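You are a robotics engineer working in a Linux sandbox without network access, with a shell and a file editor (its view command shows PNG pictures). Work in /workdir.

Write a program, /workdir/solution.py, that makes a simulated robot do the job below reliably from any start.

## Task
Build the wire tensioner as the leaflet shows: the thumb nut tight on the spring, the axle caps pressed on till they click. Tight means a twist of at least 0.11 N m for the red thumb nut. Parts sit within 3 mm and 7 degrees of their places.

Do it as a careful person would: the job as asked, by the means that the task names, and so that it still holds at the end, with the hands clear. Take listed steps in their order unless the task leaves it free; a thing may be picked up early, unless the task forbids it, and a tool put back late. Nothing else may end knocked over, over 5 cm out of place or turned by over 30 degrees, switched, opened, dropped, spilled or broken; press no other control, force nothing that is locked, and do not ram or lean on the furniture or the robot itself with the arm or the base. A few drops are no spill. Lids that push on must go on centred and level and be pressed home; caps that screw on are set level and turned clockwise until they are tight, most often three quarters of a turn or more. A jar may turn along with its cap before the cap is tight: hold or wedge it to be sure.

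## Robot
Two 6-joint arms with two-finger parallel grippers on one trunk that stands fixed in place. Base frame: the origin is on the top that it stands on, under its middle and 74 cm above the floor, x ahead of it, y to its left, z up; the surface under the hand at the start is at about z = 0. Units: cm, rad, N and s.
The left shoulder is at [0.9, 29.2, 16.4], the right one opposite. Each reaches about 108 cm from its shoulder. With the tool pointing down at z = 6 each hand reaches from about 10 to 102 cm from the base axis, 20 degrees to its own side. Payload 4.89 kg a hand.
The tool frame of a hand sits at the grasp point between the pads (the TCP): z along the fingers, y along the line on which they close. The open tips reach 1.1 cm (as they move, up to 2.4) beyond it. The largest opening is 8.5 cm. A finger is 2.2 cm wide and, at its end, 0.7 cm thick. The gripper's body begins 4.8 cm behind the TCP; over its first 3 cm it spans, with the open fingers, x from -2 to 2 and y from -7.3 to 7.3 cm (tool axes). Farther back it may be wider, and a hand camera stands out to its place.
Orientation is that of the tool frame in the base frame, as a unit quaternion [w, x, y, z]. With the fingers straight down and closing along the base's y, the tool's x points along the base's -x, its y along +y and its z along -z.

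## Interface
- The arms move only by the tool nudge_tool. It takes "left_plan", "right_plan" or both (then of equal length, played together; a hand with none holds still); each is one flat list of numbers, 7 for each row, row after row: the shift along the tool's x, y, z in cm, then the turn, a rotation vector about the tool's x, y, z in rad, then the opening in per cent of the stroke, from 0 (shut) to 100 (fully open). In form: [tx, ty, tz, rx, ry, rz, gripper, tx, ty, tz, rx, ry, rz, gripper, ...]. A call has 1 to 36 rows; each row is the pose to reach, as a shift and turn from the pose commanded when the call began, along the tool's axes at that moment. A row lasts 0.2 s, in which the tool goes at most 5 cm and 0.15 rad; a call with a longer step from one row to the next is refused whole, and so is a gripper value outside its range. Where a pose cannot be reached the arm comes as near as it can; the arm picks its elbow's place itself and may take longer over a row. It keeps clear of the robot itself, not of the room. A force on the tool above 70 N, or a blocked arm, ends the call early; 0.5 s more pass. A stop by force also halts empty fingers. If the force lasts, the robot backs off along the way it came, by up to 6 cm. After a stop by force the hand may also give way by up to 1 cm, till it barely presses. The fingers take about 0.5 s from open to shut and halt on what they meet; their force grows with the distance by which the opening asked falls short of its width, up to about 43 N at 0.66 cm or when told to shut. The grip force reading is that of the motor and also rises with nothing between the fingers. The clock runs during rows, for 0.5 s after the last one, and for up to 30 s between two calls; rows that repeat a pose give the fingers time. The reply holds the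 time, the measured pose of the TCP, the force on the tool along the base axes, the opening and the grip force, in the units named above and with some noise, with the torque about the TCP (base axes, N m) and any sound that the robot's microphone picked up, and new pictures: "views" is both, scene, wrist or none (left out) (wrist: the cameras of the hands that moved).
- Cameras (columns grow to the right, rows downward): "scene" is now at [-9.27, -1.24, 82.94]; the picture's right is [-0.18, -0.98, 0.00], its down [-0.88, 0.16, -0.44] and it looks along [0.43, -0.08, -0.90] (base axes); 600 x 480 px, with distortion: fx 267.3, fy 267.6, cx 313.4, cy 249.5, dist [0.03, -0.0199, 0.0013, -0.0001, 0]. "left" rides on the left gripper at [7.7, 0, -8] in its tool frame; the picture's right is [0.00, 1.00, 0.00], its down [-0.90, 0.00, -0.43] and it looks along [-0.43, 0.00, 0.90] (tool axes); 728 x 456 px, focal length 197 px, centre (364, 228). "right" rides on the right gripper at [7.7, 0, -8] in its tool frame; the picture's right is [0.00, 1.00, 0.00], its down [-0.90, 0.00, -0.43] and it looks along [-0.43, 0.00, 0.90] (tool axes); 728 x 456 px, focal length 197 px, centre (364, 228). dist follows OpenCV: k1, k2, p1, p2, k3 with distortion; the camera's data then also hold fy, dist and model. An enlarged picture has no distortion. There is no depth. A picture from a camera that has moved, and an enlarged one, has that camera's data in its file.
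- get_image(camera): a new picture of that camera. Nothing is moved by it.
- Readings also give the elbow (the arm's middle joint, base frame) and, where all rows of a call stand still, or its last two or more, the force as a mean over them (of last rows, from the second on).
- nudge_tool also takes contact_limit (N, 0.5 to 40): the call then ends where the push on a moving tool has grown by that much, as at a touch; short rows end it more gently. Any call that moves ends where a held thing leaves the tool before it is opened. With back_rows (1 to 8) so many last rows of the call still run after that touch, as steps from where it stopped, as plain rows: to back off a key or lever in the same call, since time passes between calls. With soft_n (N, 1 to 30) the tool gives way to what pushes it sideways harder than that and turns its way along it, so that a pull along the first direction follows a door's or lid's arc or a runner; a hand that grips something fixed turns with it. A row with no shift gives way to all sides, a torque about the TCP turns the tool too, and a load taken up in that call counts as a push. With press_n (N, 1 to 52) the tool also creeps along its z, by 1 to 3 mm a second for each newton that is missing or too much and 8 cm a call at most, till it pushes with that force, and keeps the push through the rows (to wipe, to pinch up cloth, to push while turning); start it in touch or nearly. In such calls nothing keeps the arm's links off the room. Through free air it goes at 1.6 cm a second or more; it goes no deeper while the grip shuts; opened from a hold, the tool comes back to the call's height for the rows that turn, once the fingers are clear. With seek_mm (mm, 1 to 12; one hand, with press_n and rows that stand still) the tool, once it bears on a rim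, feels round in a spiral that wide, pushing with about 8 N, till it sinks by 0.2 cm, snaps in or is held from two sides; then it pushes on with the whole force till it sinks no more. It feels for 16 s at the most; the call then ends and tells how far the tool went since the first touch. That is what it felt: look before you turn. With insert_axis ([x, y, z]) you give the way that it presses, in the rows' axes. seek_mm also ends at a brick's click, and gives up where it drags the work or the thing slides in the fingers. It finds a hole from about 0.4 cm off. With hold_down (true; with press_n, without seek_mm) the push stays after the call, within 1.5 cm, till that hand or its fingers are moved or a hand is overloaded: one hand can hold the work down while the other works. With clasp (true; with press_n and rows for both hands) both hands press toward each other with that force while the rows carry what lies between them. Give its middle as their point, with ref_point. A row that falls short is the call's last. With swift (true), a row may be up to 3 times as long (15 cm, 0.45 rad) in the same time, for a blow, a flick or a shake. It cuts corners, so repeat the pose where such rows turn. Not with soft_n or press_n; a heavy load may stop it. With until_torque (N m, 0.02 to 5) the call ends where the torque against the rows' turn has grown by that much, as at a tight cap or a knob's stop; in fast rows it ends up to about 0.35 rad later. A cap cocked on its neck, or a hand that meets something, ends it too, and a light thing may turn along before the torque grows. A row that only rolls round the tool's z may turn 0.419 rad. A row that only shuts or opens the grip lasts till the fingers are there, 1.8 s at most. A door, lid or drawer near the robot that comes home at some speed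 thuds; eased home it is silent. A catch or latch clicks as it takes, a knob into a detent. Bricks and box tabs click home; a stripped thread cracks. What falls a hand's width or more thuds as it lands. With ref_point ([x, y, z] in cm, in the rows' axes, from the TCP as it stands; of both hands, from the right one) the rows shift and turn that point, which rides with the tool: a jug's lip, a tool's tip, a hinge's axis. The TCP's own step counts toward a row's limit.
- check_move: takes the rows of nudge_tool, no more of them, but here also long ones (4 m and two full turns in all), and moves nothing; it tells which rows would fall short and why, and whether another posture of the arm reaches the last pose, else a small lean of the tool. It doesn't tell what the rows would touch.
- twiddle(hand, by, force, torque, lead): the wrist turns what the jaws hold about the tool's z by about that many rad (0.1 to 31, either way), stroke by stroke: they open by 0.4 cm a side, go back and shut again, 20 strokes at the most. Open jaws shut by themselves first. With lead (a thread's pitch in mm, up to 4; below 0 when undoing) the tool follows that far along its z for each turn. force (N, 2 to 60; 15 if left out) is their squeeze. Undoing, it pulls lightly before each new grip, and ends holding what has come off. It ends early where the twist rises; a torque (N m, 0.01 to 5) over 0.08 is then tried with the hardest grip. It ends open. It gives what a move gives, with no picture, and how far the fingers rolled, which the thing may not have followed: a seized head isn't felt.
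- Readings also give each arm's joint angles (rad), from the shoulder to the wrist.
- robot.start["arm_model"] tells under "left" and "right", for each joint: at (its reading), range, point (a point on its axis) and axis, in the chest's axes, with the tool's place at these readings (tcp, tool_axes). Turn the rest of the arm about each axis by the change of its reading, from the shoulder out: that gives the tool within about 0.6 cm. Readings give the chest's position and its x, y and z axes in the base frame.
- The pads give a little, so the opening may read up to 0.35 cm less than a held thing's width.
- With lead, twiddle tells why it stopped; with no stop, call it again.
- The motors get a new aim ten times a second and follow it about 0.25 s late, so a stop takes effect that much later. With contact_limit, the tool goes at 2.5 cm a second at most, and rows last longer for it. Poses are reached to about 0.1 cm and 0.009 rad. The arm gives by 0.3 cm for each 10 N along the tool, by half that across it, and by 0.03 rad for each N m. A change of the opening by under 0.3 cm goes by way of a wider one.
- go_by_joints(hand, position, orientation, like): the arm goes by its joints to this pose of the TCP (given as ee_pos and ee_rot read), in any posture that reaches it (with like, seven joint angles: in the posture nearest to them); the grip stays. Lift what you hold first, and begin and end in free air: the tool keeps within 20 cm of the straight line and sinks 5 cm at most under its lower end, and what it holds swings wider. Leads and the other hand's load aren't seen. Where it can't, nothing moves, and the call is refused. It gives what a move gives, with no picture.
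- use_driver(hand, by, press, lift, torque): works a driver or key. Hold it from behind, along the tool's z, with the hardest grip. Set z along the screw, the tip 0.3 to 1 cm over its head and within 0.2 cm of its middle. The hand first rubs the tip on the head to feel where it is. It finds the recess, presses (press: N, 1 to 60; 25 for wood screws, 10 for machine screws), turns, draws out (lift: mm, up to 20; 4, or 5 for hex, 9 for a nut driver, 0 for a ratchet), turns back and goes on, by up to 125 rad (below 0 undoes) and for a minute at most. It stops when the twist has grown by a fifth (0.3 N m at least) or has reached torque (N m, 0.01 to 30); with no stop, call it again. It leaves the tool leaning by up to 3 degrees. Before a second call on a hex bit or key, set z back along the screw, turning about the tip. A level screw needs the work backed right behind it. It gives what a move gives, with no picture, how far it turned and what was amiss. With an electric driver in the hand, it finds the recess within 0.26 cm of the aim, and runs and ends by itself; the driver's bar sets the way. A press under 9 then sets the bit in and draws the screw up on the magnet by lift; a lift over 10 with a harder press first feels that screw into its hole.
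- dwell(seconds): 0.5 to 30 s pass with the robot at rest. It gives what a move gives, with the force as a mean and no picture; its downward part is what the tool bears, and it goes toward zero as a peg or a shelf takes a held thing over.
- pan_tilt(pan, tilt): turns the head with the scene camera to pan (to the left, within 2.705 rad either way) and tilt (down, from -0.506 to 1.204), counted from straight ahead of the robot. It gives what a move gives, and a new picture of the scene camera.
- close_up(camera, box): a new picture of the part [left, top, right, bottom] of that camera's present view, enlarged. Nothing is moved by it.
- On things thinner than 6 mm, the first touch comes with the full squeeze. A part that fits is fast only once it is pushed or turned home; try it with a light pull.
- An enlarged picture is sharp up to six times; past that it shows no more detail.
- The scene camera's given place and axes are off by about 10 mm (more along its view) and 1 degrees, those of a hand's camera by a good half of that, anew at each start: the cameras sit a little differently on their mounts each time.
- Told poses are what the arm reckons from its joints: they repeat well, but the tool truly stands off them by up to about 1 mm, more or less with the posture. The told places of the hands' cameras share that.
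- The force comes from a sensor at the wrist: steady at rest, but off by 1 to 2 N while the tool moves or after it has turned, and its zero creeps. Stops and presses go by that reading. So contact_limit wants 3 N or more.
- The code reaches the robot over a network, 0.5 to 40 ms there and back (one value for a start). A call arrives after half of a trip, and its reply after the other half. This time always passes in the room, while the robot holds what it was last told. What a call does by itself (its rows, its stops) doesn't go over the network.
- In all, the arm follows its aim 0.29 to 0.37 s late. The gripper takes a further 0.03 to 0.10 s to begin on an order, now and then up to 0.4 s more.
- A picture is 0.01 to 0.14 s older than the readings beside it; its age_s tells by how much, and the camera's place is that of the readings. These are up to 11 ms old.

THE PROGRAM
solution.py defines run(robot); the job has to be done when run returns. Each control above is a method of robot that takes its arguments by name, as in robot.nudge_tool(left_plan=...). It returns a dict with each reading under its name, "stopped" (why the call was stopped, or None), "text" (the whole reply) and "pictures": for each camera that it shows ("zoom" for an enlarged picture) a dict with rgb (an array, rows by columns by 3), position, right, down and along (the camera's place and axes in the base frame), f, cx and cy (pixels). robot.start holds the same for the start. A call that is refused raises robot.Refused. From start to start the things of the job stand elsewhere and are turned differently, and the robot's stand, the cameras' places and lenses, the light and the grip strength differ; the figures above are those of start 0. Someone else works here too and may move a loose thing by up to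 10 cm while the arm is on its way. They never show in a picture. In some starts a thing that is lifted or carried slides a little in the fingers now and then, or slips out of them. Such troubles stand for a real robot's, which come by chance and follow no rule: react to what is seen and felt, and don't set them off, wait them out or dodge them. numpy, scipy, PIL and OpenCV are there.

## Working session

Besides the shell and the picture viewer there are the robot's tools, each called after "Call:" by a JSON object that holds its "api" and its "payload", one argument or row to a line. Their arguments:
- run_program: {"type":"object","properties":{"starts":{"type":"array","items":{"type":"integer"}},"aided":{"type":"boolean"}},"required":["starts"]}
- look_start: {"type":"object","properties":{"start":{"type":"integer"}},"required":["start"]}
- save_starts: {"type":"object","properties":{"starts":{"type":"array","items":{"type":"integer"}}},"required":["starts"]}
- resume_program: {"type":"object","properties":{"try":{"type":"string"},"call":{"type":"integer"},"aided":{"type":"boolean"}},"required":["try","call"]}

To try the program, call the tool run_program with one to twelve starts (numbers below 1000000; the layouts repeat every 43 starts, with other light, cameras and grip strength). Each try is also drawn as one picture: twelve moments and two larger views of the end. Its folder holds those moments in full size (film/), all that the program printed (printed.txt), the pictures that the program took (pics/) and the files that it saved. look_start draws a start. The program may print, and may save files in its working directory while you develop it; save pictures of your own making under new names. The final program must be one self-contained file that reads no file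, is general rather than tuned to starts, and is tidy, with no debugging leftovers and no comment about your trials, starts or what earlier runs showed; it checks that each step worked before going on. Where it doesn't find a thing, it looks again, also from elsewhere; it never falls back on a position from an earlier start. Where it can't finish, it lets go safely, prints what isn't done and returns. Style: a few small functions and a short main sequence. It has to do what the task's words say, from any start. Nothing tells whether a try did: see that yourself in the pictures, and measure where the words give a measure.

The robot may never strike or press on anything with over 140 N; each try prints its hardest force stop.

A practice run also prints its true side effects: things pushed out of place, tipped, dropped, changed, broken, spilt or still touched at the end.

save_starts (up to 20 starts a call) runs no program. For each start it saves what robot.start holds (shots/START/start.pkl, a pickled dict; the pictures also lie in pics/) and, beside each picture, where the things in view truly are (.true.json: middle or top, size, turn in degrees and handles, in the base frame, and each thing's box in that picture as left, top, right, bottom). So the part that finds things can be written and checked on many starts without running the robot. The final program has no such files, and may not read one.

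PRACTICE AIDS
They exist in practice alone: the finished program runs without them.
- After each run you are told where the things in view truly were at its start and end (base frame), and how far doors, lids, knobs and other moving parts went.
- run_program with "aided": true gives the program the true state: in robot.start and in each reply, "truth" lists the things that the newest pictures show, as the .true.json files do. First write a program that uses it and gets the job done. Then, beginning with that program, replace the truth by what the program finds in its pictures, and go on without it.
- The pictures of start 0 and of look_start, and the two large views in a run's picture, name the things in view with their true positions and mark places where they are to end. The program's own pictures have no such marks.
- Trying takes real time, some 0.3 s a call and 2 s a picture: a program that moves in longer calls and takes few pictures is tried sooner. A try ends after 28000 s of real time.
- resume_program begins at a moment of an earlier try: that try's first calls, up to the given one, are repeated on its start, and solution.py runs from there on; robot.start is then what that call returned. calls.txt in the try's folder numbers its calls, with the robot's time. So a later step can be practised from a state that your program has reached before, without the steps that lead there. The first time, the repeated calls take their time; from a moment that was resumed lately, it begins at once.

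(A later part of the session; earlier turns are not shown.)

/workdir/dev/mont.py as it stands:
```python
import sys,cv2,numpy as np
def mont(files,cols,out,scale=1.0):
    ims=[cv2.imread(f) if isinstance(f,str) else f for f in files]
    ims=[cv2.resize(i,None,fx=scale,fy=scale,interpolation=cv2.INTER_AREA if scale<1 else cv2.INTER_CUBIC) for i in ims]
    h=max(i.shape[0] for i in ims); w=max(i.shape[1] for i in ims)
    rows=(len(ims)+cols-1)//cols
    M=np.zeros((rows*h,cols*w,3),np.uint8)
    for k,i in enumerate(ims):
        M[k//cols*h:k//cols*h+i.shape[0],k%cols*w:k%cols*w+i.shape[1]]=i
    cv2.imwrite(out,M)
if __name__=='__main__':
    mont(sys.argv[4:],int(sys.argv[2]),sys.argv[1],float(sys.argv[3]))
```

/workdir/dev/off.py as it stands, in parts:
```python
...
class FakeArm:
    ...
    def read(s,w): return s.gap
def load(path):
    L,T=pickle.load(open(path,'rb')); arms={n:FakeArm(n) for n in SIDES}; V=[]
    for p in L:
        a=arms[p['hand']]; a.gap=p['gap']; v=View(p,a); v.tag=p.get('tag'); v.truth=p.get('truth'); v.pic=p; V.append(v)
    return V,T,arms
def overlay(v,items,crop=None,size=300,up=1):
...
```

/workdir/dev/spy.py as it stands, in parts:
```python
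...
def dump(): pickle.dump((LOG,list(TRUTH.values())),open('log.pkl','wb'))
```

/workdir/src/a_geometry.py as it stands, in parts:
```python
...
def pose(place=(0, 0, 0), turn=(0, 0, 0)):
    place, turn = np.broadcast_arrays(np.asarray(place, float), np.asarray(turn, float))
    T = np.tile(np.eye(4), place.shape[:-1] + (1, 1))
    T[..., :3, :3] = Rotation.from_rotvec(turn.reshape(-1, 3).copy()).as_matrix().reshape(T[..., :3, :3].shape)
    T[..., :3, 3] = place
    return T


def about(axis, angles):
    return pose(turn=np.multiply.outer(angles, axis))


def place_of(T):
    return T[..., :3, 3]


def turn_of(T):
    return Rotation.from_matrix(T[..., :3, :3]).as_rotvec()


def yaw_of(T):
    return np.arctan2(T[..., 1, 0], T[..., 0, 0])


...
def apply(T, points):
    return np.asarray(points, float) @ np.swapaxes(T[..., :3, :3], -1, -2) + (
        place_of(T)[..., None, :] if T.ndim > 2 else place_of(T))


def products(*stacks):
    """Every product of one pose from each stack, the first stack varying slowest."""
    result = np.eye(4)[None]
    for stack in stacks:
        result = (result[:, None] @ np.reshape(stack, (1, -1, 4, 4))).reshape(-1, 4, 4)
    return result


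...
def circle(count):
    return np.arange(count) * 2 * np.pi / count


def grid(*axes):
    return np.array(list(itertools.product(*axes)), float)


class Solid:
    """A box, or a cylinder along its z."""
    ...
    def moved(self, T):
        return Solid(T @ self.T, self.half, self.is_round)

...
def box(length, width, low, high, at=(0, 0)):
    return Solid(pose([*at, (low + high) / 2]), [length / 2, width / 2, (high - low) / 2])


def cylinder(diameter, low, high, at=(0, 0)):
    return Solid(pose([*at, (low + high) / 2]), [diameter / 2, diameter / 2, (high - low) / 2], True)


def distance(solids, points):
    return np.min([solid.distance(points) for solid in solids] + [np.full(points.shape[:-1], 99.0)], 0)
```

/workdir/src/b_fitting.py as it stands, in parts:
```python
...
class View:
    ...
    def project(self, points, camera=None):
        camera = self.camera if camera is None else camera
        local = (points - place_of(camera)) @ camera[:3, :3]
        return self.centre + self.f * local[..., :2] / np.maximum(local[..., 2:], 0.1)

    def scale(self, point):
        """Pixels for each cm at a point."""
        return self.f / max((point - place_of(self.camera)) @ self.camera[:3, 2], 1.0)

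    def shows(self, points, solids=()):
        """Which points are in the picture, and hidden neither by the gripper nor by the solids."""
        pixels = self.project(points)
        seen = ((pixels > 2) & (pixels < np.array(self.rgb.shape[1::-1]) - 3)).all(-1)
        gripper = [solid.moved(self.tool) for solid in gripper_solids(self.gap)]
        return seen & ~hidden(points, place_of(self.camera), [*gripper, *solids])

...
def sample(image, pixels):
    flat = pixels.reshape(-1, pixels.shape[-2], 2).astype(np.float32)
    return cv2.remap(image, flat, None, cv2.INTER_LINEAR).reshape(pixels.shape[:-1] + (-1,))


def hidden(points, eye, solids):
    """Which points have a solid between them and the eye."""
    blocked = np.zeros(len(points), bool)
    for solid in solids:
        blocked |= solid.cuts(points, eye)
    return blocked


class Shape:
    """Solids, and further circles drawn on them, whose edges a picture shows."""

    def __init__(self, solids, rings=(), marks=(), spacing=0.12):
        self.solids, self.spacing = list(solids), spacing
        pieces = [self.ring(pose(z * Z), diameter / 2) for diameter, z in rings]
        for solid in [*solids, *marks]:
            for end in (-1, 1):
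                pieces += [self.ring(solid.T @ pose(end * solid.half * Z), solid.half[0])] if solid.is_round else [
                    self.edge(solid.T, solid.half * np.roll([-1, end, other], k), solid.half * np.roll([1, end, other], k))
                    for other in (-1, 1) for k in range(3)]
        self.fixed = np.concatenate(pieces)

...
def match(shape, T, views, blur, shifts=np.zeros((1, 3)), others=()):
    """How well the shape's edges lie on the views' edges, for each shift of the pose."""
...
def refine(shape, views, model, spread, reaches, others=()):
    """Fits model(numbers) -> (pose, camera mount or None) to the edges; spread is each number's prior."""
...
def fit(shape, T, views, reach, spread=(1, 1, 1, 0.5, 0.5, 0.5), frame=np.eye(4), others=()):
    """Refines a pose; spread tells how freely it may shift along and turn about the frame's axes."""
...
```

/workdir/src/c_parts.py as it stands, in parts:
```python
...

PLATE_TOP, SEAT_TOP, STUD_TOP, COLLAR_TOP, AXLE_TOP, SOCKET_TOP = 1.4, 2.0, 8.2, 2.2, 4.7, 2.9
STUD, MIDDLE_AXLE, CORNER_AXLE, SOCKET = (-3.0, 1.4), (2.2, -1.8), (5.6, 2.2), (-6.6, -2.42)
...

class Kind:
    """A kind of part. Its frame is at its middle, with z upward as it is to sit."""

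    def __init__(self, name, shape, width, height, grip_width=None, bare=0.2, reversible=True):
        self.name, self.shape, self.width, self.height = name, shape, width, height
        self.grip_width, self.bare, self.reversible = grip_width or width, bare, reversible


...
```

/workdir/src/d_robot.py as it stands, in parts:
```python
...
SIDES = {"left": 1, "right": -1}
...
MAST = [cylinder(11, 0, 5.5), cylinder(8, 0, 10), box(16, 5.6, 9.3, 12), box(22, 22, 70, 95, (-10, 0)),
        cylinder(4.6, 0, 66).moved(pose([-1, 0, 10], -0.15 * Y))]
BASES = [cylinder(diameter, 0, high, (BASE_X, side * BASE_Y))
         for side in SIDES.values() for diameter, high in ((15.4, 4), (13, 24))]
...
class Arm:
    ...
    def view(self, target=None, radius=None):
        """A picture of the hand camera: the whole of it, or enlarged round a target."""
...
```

View /workdir/dev/a.png

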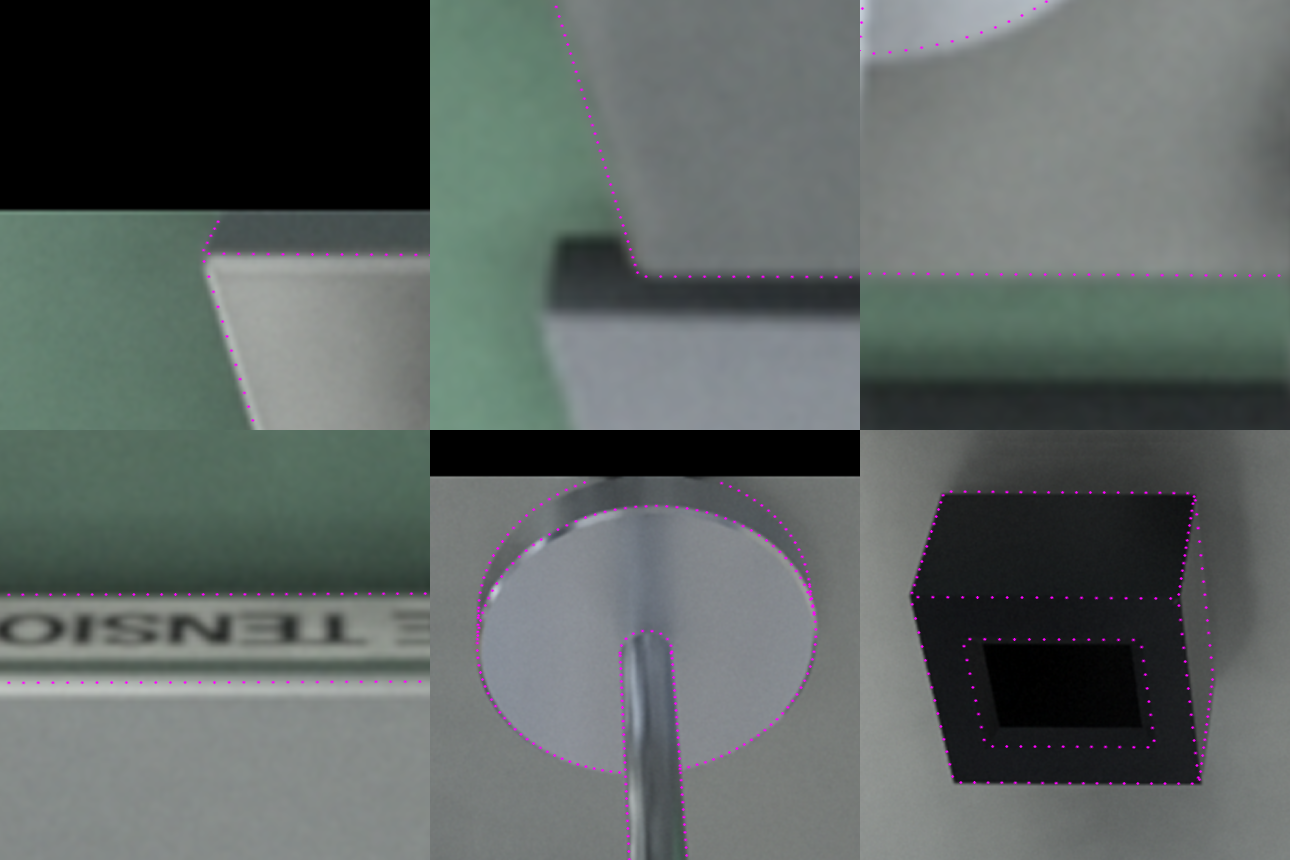

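```bash
cd /workdir; python3 - <<'E'
import re
s=open('src/c_parts.py').read()
a=s.index('PLATE_TOP, SEAT'); b=s.index('class Kind')
s=s[:a]+'''PLATE_TOP, SEAT_TOP, STUD_TOP, COLLAR_TOP, AXLE_TOP, SOCKET_TOP = 1.6, 2.2, 8.2, 2.4, 4.8, 3.0
STUD, MIDDLE_AXLE, CORNER_AXLE, SOCKET = (-3.0, 1.4), (2.2, -1.8), (5.6, 2.2), (-6.6, -2.4)
AXLES = (MIDDLE_AXLE, CORNER_AXLE)
PLATE = Shape([box(15.95, 9.95, 0.16, 1.54), box(1.44, 1.84, 1.54, SOCKET_TOP, SOCKET),
               cylinder(3.6, 1.54, 2.12, STUD), cylinder(0.55, 2.12, 6.25, STUD), cylinder(0.6, 6.25, 8.1, STUD),
               *[cylinder(1.17, 1.54, 2.3, axle) for axle in AXLES],
               *[cylinder(0.58, 2.3, 4.75, axle) for axle in AXLES]], spacing=0.2)


'''+s[b:]
open('src/c_parts.py','w').write(s)
E
cat > dev/m7.py <<'E'
exec(open('/workdir/dev/off.py').read())
old=pickle.load(open('dev/cal2.pkl','rb')); cal={}
ims=[]
for s,f in((0,'006'),(7,'006'),(11,'006'),(17,'006')):
    V,T,arms=load(f'runs/{f}_start{s}/log.pkl')
    c=[t for t in T if t['name']=='tensioner plate'][0]['centre']
    for n in SIDES:
        P=[v for v in V if v.tag=='plate' and v.arm.name==n]
        T0=pose([c[0],c[1],0],-np.pi/2*Z); m0=old[s,n]
        for zfree in (1,1e-4):
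            def model(n): return pose([n[0],n[1],n[9]])@T0@about(Z,n[2]), m0@pose(n[3:6],n[6:9])
            Tp,m=refine(PLATE,P,model,[1,1,.1,1,1,1,.02,.02,.02,zfree],[.6,.4,.3,.2,.15,.1,.1,.07,.05,.05,.05]); arms[n].mount=m
            print(s,n,place_of(Tp-T0),round(yaw_of(Tp)+np.pi/2,4),place_of(m),turn_of(m),match(PLATE,Tp,P,.03))
        cal[s,n]=m
    v=[v for v in V if v.tag=='over'][0]
    t=[t for t in T if 'leaflet' in t['name']][0]; print(t)
    L=pose([*t['centre'][:2],0],np.radians(t['yaw'])*Z)
    sheet=box(42,.3,0,28.2).moved(pose([0,-9.5,0],-np.arctan2(9.5,26.5)*X))
    items=[(Shape([sheet],spacing=1),L)]+[(Shape([box(20,17,0,.8)],spacing=1),pose([*t['centre'][:2],0],np.radians(t['yaw'])*Z)) for t in T if 'board' in t['name']]
    ims.append(overlay(v,items,up=.9))
pickle.dump(cal,open('dev/cal3.pkl','wb'))
mont(ims,2,'dev/a.png')
E
python3 dev/m7.py
```

```text
0 left [ 0.024  0.007 -0.058] 0.002 [-0.198  0.186 -0.032] [ 0.     0.004 -0.006] [0.566]
0 left [ 0.025  0.004 -0.   ] 0.0024 [-0.19   0.233 -0.067] [ 0.001  0.003 -0.006] [0.563]
0 right [ 0.096  0.054 -0.041] -0.0047 [ 0.013 -0.011 -0.041] [-0.004 -0.006 -0.006] [0.562]
0 right [ 0.096  0.053 -0.   ] -0.0044 [ 0.013  0.018 -0.064] [-0.003 -0.006 -0.006] [0.56]
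{'name': 'tensioner leaflet', 'centre': [53.1, -2.6, 13.3], 'size': [42.0, 19.3, 26.5], 'yaw': -97.0, 'tilt': 0, 'foot_top_z': [0.0, 26.5]}
7 left [-0.026  0.067 -0.051] -0.0004 [-0.386  0.311  1.547] [-0.01  -0.001  0.   ] [0.584]
7 left [-0.026  0.065 -0.   ] -0.0004 [-0.387  0.354  1.515] [-0.009 -0.001  0.   ] [0.577]
7 right [-0.144  0.059 -0.015] -0.0051 [ 0.147 -0.099 -1.92 ] [-0.008  0.007  0.005] [0.58]
7 right [-0.144  0.059 -0.   ] -0.0052 [ 0.153 -0.092 -1.932] [-0.008  0.007  0.005] [0.577]
{'name': 'tensioner leaflet', 'centre': [51.9, 1.1, 13.3], 'size': [42.0, 19.3, 26.5], 'yaw': -83.0, 'tilt': 0, 'foot_top_z': [0.0, 26.5]}
11 left [ 0.026  0.035 -0.003] -0.0025 [ 0.318  0.636 -1.436] [0.002 0.005 0.002] [0.539]
11 left [ 0.026  0.035 -0.   ] -0.0025 [ 0.319  0.639 -1.438] [0.002 0.005 0.002] [0.539]
11 right [ 0.017  0.136 -0.035] 0.0034 [ 0.533 -0.307  0.458] [-0.     0.004 -0.005] [0.569]
11 right [ 0.017  0.136 -0.   ] 0.0034 [ 0.543 -0.28   0.435] [ 0.     0.004 -0.005] [0.569]
{'name': 'tensioner leaflet', 'centre': [52.5, 3.1, 13.3], 'size': [42.0, 19.3, 26.5], 'yaw': -89.0, 'tilt': 0, 'foot_top_z': [0.0, 26.5]}
17 left [0.014 0.002 0.033] 0.0037 [-0.359  0.25  -0.643] [-0. -0.  0.] [0.582]
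17 left [0.014 0.003 0.   ] 0.0032 [-0.365  0.226 -0.625] [-0.001  0.     0.001] [0.58]
17 right [-0.042 -0.089 -0.005] 0.0023 [ 0.121 -0.062  0.626] [ 0.003  0.003 -0.003] [0.582]
17 right [-0.042 -0.089 -0.   ] 0.0024 [ 0.121 -0.057  0.623] [ 0.003  0.003 -0.003] [0.582]
{'name': 'tensioner leaflet', 'centre': [53.6, 7.0, 13.3], 'size': [42.0, 19.3, 26.5], 'yaw': -94.0, 'tilt': 0, 'foot_top_z': [0.0, 26.5]}
```

View /workdir/dev/a.png

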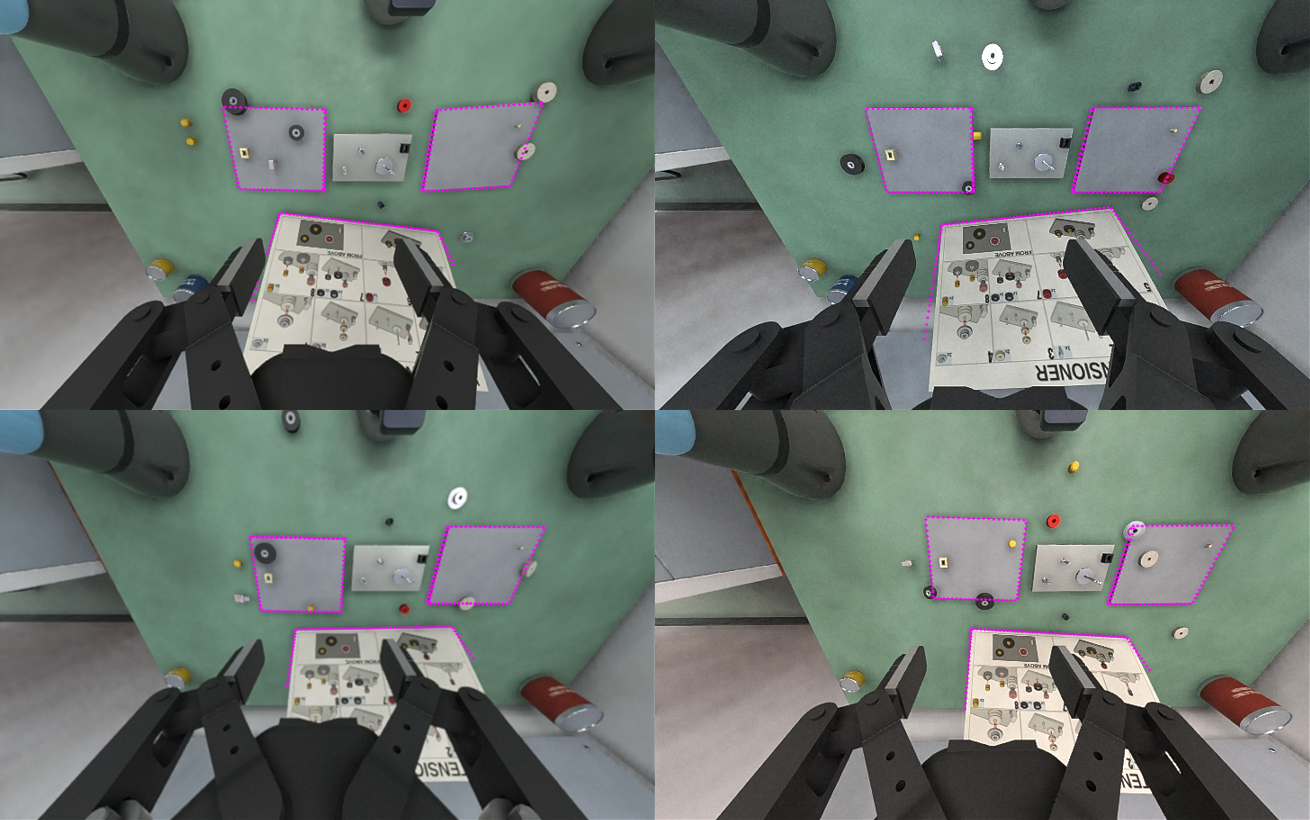

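```bash
cd /workdir; cat > dev/m8.py <<'E'
exec(open('/workdir/dev/off.py').read())
cal=pickle.load(open('dev/cal3.pkl','rb')); ims=[]
for s in(7,17):
    V,T,arms=load(f'runs/006_start{s}/log.pkl')
    for n in SIDES: arms[n].mount=cal[s,n]
    O=[v for v in V if v.tag in('over','tile')]
    t=[t for t in T if 'leaflet' in t['name']][0]
    L=pose([*t['centre'][:2],0],np.radians(t['yaw'])*Z)
    best=[]
    for lean in np.arange(.3,.62,.02):
      for f in np.arange(-10,-8.8,.15):
        sh=Shape([box(42,.1,0,26.5/np.cos(lean)).moved(pose([0,f,0],-lean*X))],spacing=.5); best.append((match(sh,L,O,.1)[0],lean,f))
    print(np.array(sorted(best)[-3:]))
    for t in T:
        if 'board' not in t['name']: continue
        B=pose([*t['centre'][:2],0],np.radians(t['yaw'])*Z)
        for z in(.8,t['size'][2]):
            g=grid(np.arange(-10,10,.0625),np.arange(-8.5,8.5,.0625),[z]).reshape(320,272,3); P=apply(B,g.reshape(-1,3)).reshape(320,272,3)
            c=apply(B,[7,0,1])
            v=max([v for v in V if v.shows(c[None])[0] and v.shows(apply(B,[[5,-5,1],[9,3,1],[-7,-4,1]])).sum()>1],key=lambda v:v.scale(c))
            ims.append(cv2.cvtColor(sample(v.rgb,v.project(P)).astype(np.uint8),cv2.COLOR_RGB2BGR))
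mont(ims,4,'dev/a.png')
E
python3 dev/m8.py
```

```text
[[ 0.624  0.48  -9.4  ]
 [ 0.627  0.48  -9.55 ]
 [ 0.627  0.46  -9.4  ]]
[[ 0.761  0.44  -9.4  ]
 [ 0.763  0.4   -9.4  ]
 [ 0.765  0.42  -9.4  ]]
```

View /workdir/dev/a.png

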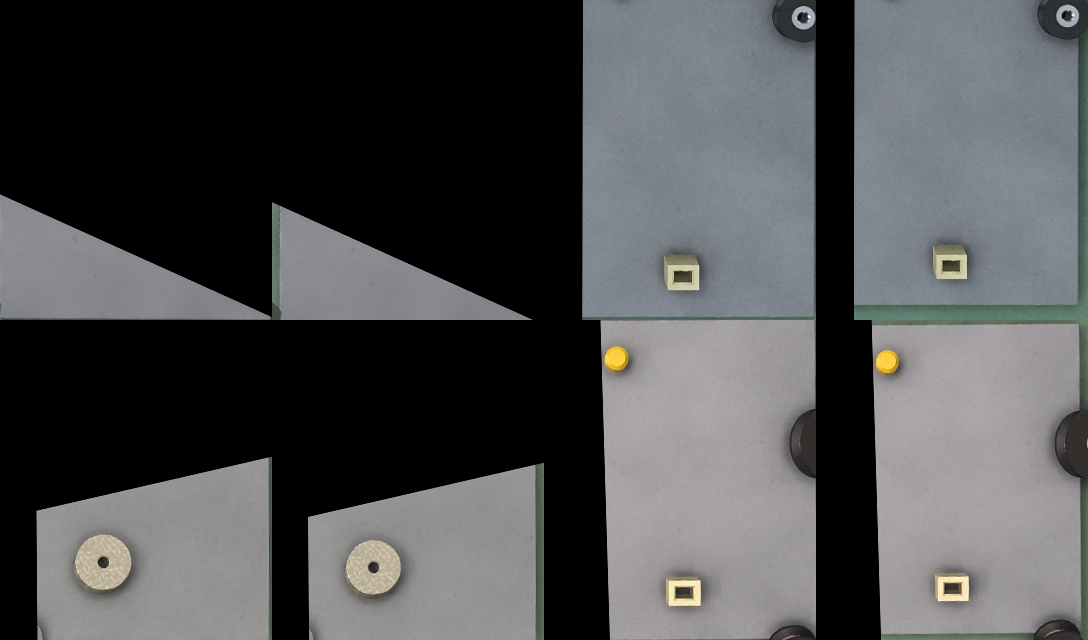

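```bash
cd /workdir; cat > dev/m9.py <<'E'
exec(open('/workdir/dev/off.py').read())
cal=pickle.load(open('dev/cal3.pkl','rb')); ims=[]
for s in(0,7,11,17):
    V,T,arms=load(f'runs/006_start{s}/log.pkl')
    for n in SIDES: arms[n].mount=cal[s,n]
    for t in T:
        if 'brake board' not in t['name']: continue
        B=pose([*t['centre'][:2],0],np.radians(t['yaw'])*Z)
        g=grid(np.arange(-10,0,1/24),np.arange(-8.5,1.5,1/24),[1.6]).reshape(240,240,3); P=apply(B,g.reshape(-1,3)).reshape(240,240,3)
        c=apply(B,[-7,-4,1])
        v=max([v for v in V if v.shows(apply(B,[[-8,-6,1],[-5,-2,1]])).all()],key=lambda v:v.scale(c))
        ims.append(cv2.cvtColor(sample(v.rgb,v.project(P)).astype(np.uint8),cv2.COLOR_RGB2BGR))
mont(ims,4,'dev/a.png')
E
python3 dev/m9.py
```

```text
(no output)
```

View /workdir/dev/a.png

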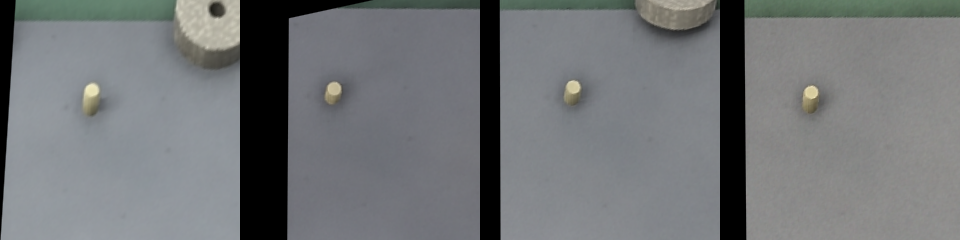

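```bash
cd /workdir; python3 - <<'E'
s=open('src/b_fitting.py').read()
s=s.replace('''    def __init__(self, solids, rings=(), marks=(), spacing=0.12):
        self.solids, self.spacing = list(solids), spacing
''','''    def __init__(self, solids, rings=(), spacing=0.12, bulk=None):
        self.solids, self.spacing, self.bulk = solids, spacing, bulk or solids
''').replace('for solid in [*solids, *marks]:','for solid in solids:').replace('''"""Solids, and further circles drawn on them, whose edges a picture shows."""''','''"""Solids, and circles drawn on them, whose edges a picture shows; the bulk is what to keep clear of."""''')
open('src/b_fitting.py','w').write(s)
s=open('src/c_parts.py').read()
s=s[:s.index('class Kind')].rstrip()+'''
BRAKE_BOARD = Shape([box(20, 17, 0, 0.8), cylinder(0.6, 0.8, 1.6, (-6.3, -4.7))], spacing=0.3)
PULLEY_BOARD = Shape([box(20, 17, 0, 0.8), box(1.6, 2.05, 0.8, 2.1, (6.7, 0))], spacing=0.3)
LEAFLET_FOOT = pose([0, -9.4, 0], -0.46 * X)
LEAFLET = Shape([box(42, 0.1, 0, 29.6).moved(LEAFLET_FOOT)], spacing=0.5,
                bulk=[box(42, 12, 0, 29.6, (0, 5.9)).moved(LEAFLET_FOOT)])
UPRIGHT, LYING, INVERTED = about(Y, np.array([0, np.pi / 2, np.pi]))


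class Kind(Shape):
    """A kind of part. Its frame is at its middle, with z upward as it is to sit."""

    def __init__(self, name, colour, solids, rings=(), band=None, reversible=False):
        super().__init__(solids, rings)
        self.name, self.colour, self.reversible, self.is_round = name, colour, reversible, solids[0].is_round
        self.corners = np.concatenate([corners(solid) for solid in solids])
        self.radius, self.height = self.corners[:, 1].max(), np.ptp(self.corners[:, 2])
        self.band = band or (2 * self.radius, -self.height / 2, self.height / 2)
        spins = about(Z, circle(24 if self.is_round else 2))
        self.symmetries = products([UPRIGHT, INVERTED] if reversible else UPRIGHT, spins)


def ring_kind(name, colour, width, height, diameters):
    rings = [(diameter, side * height / 2) for diameter in diameters for side in (-1, 1)]
    return Kind(name, colour, [cylinder(width, -height / 2, height / 2)], rings, reversible=True)


FELT = ring_kind("felt pad", "beige", 3.4, 0.88, [0.7])
SPRING = ring_kind("spring", "dark", 1.35, 1.75, [1.05])
NUT = ring_kind("thumb nut", "red", 2.35, 1.25, [0.76])
LARGE_PULLEY = ring_kind("large pulley", "dark", 4.4, 1.2, [1.41, 0.79])
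SMALL_PULLEY = ring_kind("small pulley", "dark", 3.0, 1.2, [1.41, 0.79])
DISC = Kind("pressure disc", "steel", [cylinder(3.58, -0.6, -0.42), cylinder(2.0, -0.42, 0.58)],
            [(0.8, 0.58), (0.8, -0.6)], band=(2.0, -0.3, 0.6))
CAP = Kind("axle cap", "yellow", [cylinder(1.4, -0.8, 0.56), cylinder(1.0, 0.56, 0.78)], [(0.7, -0.8)],
           band=(1.4, -0.8, 0.6))
GUIDE = Kind("wire guide", "steel", [box(0.96, 1.95, -0.4, 1.8), box(0.6, 1.0, -1.8, -0.4),
                                     cylinder(1.15, -0.55, 0.55).moved(pose(0.72 * Z) @ LYING)], band=(2.0, -0.3, 1.7))
KINDS = (NUT, CAP, LARGE_PULLEY, SMALL_PULLEY, SPRING, FELT, DISC, GUIDE)


class Thing:
    """A shape at a pose."""

    def __init__(self, shape, T, score=1.0):
        self.shape, self.T, self.score, self.place = shape, T, score, place_of(T)
        self.solids = [solid.moved(T) for solid in shape.bulk]


def solids_of(things):
    return [solid for thing in things for solid in thing.solids]
'''
open('src/c_parts.py','w').write(s)
s=open('src/a_geometry.py').read()
s=s.replace('''def distance(solids, points):''','''def corners(solid):
    """The corners of a box, or points round the rims of a cylinder."""
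    plan = [(np.cos(a), np.sin(a)) for a in circle(24)] if solid.is_round else grid([-1, 1], [-1, 1])
    return apply(solid.T, [(x, y, z) for x, y in plan for z in (-1, 1)] * solid.half)


def distance(solids, points):''')
open('src/a_geometry.py','w').write(s)
E
cat > dev/k1.py <<'E'
exec(open('/workdir/dev/off.py').read())
KN={'felt pad':FELT,'brake spring':SPRING,'red thumb nut':NUT,'large wire pulley':LARGE_PULLEY,'small wire pulley':SMALL_PULLEY,'pressure disc':DISC,'axle cap':CAP,'wire guide':GUIDE}
cal=pickle.load(open('dev/cal3.pkl','rb'))
R={}
for s in(0,7,11,17):
    V,T,arms=load(f'runs/006_start{s}/log.pkl')
    for n in SIDES: arms[n].mount=cal[s,n]
    for n in SIDES:
        o=[v for v in V if v.tag=='over' and v.arm.name==n][0]
        px=o.rgb.reshape(-1,3); g=px[(px[:,1]>1.15*px[:,0])&(px[:,1]>1.05*px[:,2])&(px[:,1]>40)]; ref=np.median(g,0); print(s,n,ref,len(g)/len(px))
        for v in V:
            if v.arm.name!=n or v.tag in('over',): continue
            def add(name,P):
                P=P[v.shows(P)]
                if len(P)<10: return
                c=np.log((sample(v.rgb,v.project(P)[None])[0]+3)/(ref+3)); f=np.stack([c.mean(1),c[:,0]-c[:,1],c[:,2]-c[:,1]],1); R.setdefault(name,[]).append(np.median(f,0))
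            for t in T:
                if t['tilt']>3: continue
                a=circle(40); ring=np.stack([np.cos(a),np.sin(a),0*a],1)
                if t['name'] in KN:
                    k=KN[t['name']]; r={SPRING:.6,CAP:.3,DISC:.75,GUIDE:.25}.get(k,k.radius*.72)
                    add(t['name'],t['centre']+r*ring+k.height/2*Z)
                elif 'board' in t['name']: add('board',[*t['centre'][:2],.8]+4*ring)
                elif 'plate' in t['name']: add('plate',[*t['centre'][:2],1.6]+ring*[4.5,1,0]); add('table',[t['centre'][0]-9,t['centre'][1],0]+ring*[1,6,0])
for k,f in R.items():
    f=np.array(f); print('%-18s'%k,len(f),*[np.percentile(f[:,i],[0,10,50,90,100]).round(2) for i in range(3)])
E
python3 dev/k1.py
```

```text
0 left [101. 130. 111.] 0.413081983805668
0 right [ 92. 115.  97.] 0.40229479949874686
7 left [ 96. 126. 112.] 0.4244204260651629
7 right [100. 126. 110.] 0.3850250626566416
11 left [ 98. 127. 110.] 0.3921823790244843
11 right [ 88. 113.  96.] 0.43070416425679586
17 left [122. 148. 125.] 0.36874939753229224
17 right [106. 133. 109.] 0.4312283111625217
small wire pulley  38 [-1.01 -0.85 -0.72 -0.53 -0.39] [0.22 0.23 0.24 0.25 0.25] [0.15 0.15 0.16 0.17 0.17]
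wire guide         30 [0.19 0.31 0.4  0.61 0.7 ] [0.21 0.21 0.23 0.24 0.24] [0.16 0.16 0.16 0.17 0.17]
board              97 [0.04 0.1  0.21 0.29 0.35] [0.2  0.21 0.21 0.22 0.23] [0.17 0.17 0.18 0.19 0.19]
plate              96 [0.08 0.16 0.26 0.45 0.58] [0.2  0.21 0.22 0.24 0.24] [0.11 0.12 0.13 0.13 0.14]
table              75 [-0.67 -0.05  0.11  0.21  0.25] [-0.    0.    0.02  0.05  1.67] [0.   0.01 0.01 0.03 0.04]
axle cap           71 [-0.25 -0.13  0.01  0.17  0.31] [0.32 0.38 0.42 0.43 0.44] [-1.48 -1.31 -1.14 -0.76 -0.54]
red thumb nut      65 [-0.97 -0.9  -0.71 -0.2  -0.01] [1.48 1.53 1.68 1.76 1.78] [-0.07 -0.04 -0.01  0.01  0.02]
brake spring       57 [-1.27 -0.86 -0.64 -0.41 -0.16] [-0.02  0.03  0.05  0.08  0.09] [0.03 0.08 0.18 0.26 0.3 ]
felt pad           50 [0.13 0.21 0.34 0.44 0.5 ] [0.25 0.26 0.27 0.28 0.28] [0.03 0.04 0.06 0.07 0.07]
pressure disc      29 [-0.46  0.08  0.32  0.86  0.92] [0.18 0.18 0.21 0.25 0.26] [0.11 0.14 0.18 0.22 0.23]
large wire pulley  18 [-0.86 -0.83 -0.74 -0.63 -0.55] [0.23 0.23 0.24 0.24 0.25] [0.15 0.15 0.16 0.18 0.18]
```

```bash
cd /workdir; cat > src/e_finding.py <<'E'

# ---------------------------------------------------------------- finding things

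CELL = 0.1


def table_colour(view):
    pixels = view.rgb.reshape(-1, 3)
    red, green, blue = pixels.T
    return np.median(pixels[(green > 1.12 * red) & (green > 1.03 * blue) & (green > 40)], 0)


def search(shape, T, views, half, yaws, blur, keep=4):
    """The poses near T, standing on the table, at which the shape fits the views best."""
    steps = np.arange(-half, half + 0.01, blur * 1.5)
    shifts, found = grid(steps, steps, [0]), []
    for yaw in yaws:
        scores = match(shape, T @ about(Z, yaw), views, blur, shifts)
        found.append((scores.max(), pose(shifts[scores.argmax()]) @ T @ about(Z, yaw)))
    found.sort(key=lambda entry: -entry[0])
    return [fit(shape, T, views, 3 * blur, (2, 2, 0, 0, 0, 0.2)) for _, T in found[:keep]]


def find_fixture(shape, T, views, half=10.0):
    poses = search(shape, T, views, half, np.linspace(-0.6, 0.6, 17), 0.4)
    return max((Thing(shape, T, match(shape, T, views, 0.12)[0]) for T in poses), key=lambda thing: thing.score)


def ground(fixtures, points):
    """The height of the surface under the points: the table, a board or the plate."""
    height = np.zeros(len(points))
    for thing in fixtures:
        slab = thing.solids[0]
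        if thing.shape is not LEAFLET:
            over = slab.distance(points * [1, 1, 0] + slab.T[2, 3] * Z) <= 0
            height[over] = slab.T[2, 3] + slab.half[2]
    return height


def widened(mask, reach):
    size = 2 * round(reach / CELL) + 1
    return cv2.dilate(mask.astype(np.uint8), cv2.getStructuringElement(cv2.MORPH_ELLIPSE, (size, size))) > 0


def smoothed(image, reach):
    return cv2.GaussianBlur(image.astype(np.float32), (0, 0), reach / CELL)


class Chart:
    """A view laid flat on the table round a place, with masks for the parts' colours."""

    def __init__(self, view, middle, half, fixtures, known):
        steps = np.arange(-half, half, CELL)
        self.view, self.eye = view, place_of(view.camera)
        self.points = np.stack(np.broadcast_arrays(steps[:, None] + middle[0], steps + middle[1], 0.0), -1)
        soft = cv2.GaussianBlur(view.rgb, (0, 0), max(0.7, 0.06 * view.scale(middle)))
        red, green, blue = np.log((sample(soft, view.project(self.points)) + 3) / (view.arm.table + 3)).transpose(2, 0, 1)
        light, warm, cool = (red + green + blue) / 3, red - green, blue - green
        slabs = [thing.solids[0] for thing in fixtures if thing.shape is not LEAFLET]
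        uprights = [solid for solid in solids_of([*fixtures, *known]) if solid not in slabs]
        tops = self.shadow([Solid(slab.T @ pose(slab.half * Z), slab.half * [1, 1, 0] + 0.02) for slab in slabs])
        table = ~self.shadow(slabs)
        shown = view.shows(self.points.reshape(-1, 3)).reshape(table.shape)
        self.open = ~widened(~shown | self.shadow(uprights + MAST + BASES), 0.4)
        self.plain = self.open & ~(widened(~table, 0.25) & widened(~tops, 0.25))
        sharp = np.hypot(*np.gradient(smoothed(light, 0.06) - smoothed(light, 0.3), CELL))
        self.masks = {"red": warm > 0.8, "yellow": (cool < -0.35) & (warm > 0.15),
                      "dark": (light < -0.35) & (cool > 0.07),
                      "beige": (warm - cool > 0.145) & (warm < 0.45) & (cool > -0.15) & (light > -0.4),
                      "steel": ~widened(~widened(self.plain & ((sharp > 0.35) | (table & (warm > 0.13))), 0.5), 0.5)}

    def shadow(self, solids):
        """The cells that the solids hide."""
        return hidden(self.points.reshape(-1, 3), self.eye, solids).reshape(self.points.shape[:2])
E
cat > dev/k2.py <<'E'
exec(open('/workdir/dev/off.py').read())
cal=pickle.load(open('dev/cal3.pkl','rb')); ims=[]
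for s in(0,7,11,17):
    V,T,arms=load(f'runs/006_start{s}/log.pkl')
    for n in SIDES: arms[n].mount=cal[s,n]; arms[n].table=table_colour([v for v in V if v.tag=='over' and v.arm.name==n][0])
    c=[t for t in T if t['name']=='tensioner plate'][0]['centre']; PL=pose([*c[:2],0],-np.pi/2*Z)
    O=[v for v in V if v.tag=='over' and v.arm.name=='left']
    t0=time.time()
    F=[Thing(PLATE,PL),find_fixture(BRAKE_BOARD,PL@pose(-21.5*X),O),find_fixture(PULLEY_BOARD,PL@pose(21.5*X),O),find_fixture(LEAFLET,PL@pose(25*Y),O)]
    print(time.time()-t0,[(f.place[:2].round(1),round(np.degrees(yaw_of(f.T))),round(f.score,2)) for f in F[1:]],[(t['centre'][:2],t['yaw']) for t in T if t['size'][0]>17])
    tiles=[v for v in V if v.tag=='tile']
    for name in('wire guide','pressure disc'):
        g=np.array([t for t in T if t['name']==name][0]['centre'])
        v=max([v for v in tiles if v.shows(g+grid([-3,3],[-3,3],[0])).all()] or tiles,key=lambda v:v.scale(g)); print(name,v.scale(g))
        t0=time.time(); C=Chart(v,g,11,F,[]); print(time.time()-t0)
        im=cv2.cvtColor(sample(v.rgb,v.project(C.points)).astype(np.uint8),cv2.COLOR_RGB2BGR); m=np.zeros_like(im)+60
        m[~C.plain]=30
        for k,col in(('steel',(255,255,255)),('red',(0,0,255)),('yellow',(0,255,255)),('dark',(255,0,0)),('beige',(0,160,0))): m[C.masks[k]&C.plain]=col
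        ims+=[im,m]
mont(ims,4,'dev/a.png',1.2)
E
python3 dev/k2.py
```

```text
2.336211919784546 [(array([25.1, 21.9]), -86, np.float64(0.57)), (array([ 25.8, -20.9]), -90, np.float64(0.58)), (array([53. , -2.5]), -97, np.float64(0.7))] [([53.1, -2.6], -97.0), ([25.9, -20.9], -91.0), ([25.3, 21.9], -86.0)]
wire guide 19.540895707789947
0.3783097267150879
pressure disc 10.73506529301957
0.37735629081726074
2.2191410064697266 [(array([27. , 20.6]), -90, np.float64(0.59)), (array([ 26.9, -22.4]), -90, np.float64(0.61)), (array([51.9,  1.3]), -83, np.float64(0.68))] [([51.9, 1.1], -83.0), ([27.0, 20.5], -90.0), ([27.0, -22.5], -90.0)]
wire guide 15.032042393816756
0.38649678230285645
pressure disc 14.463990119929917
0.3766646385192871
1.9996962547302246 [(array([27. , 25.5]), -90, np.float64(0.5)), (array([ 29.1, -16. ]), -92, np.float64(0.54)), (array([52.5,  3.1]), -89, np.float64(0.68))] [([52.5, 3.1], -89.0), ([29.1, -16.0], -91.0), ([27.0, 25.5], -90.0)]
wire guide 14.942390550496633
0.388080358505249
pressure disc 13.422074861818711
0.38697075843811035
2.0262296199798584 [(array([26.8, 30.6]), -90, np.float64(0.59)), (array([ 25.5, -11.8]), -92, np.float64(0.56)), (array([53.6,  7.1]), -94, np.float64(0.74))] [([53.6, 7.0], -94.0), ([27.0, 30.5], -90.0), ([25.5, -11.8], -92.0)]
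wire guide 19.384257099099763
0.3761603832244873
pressure disc 12.771846717630465
0.37900710105895996
```

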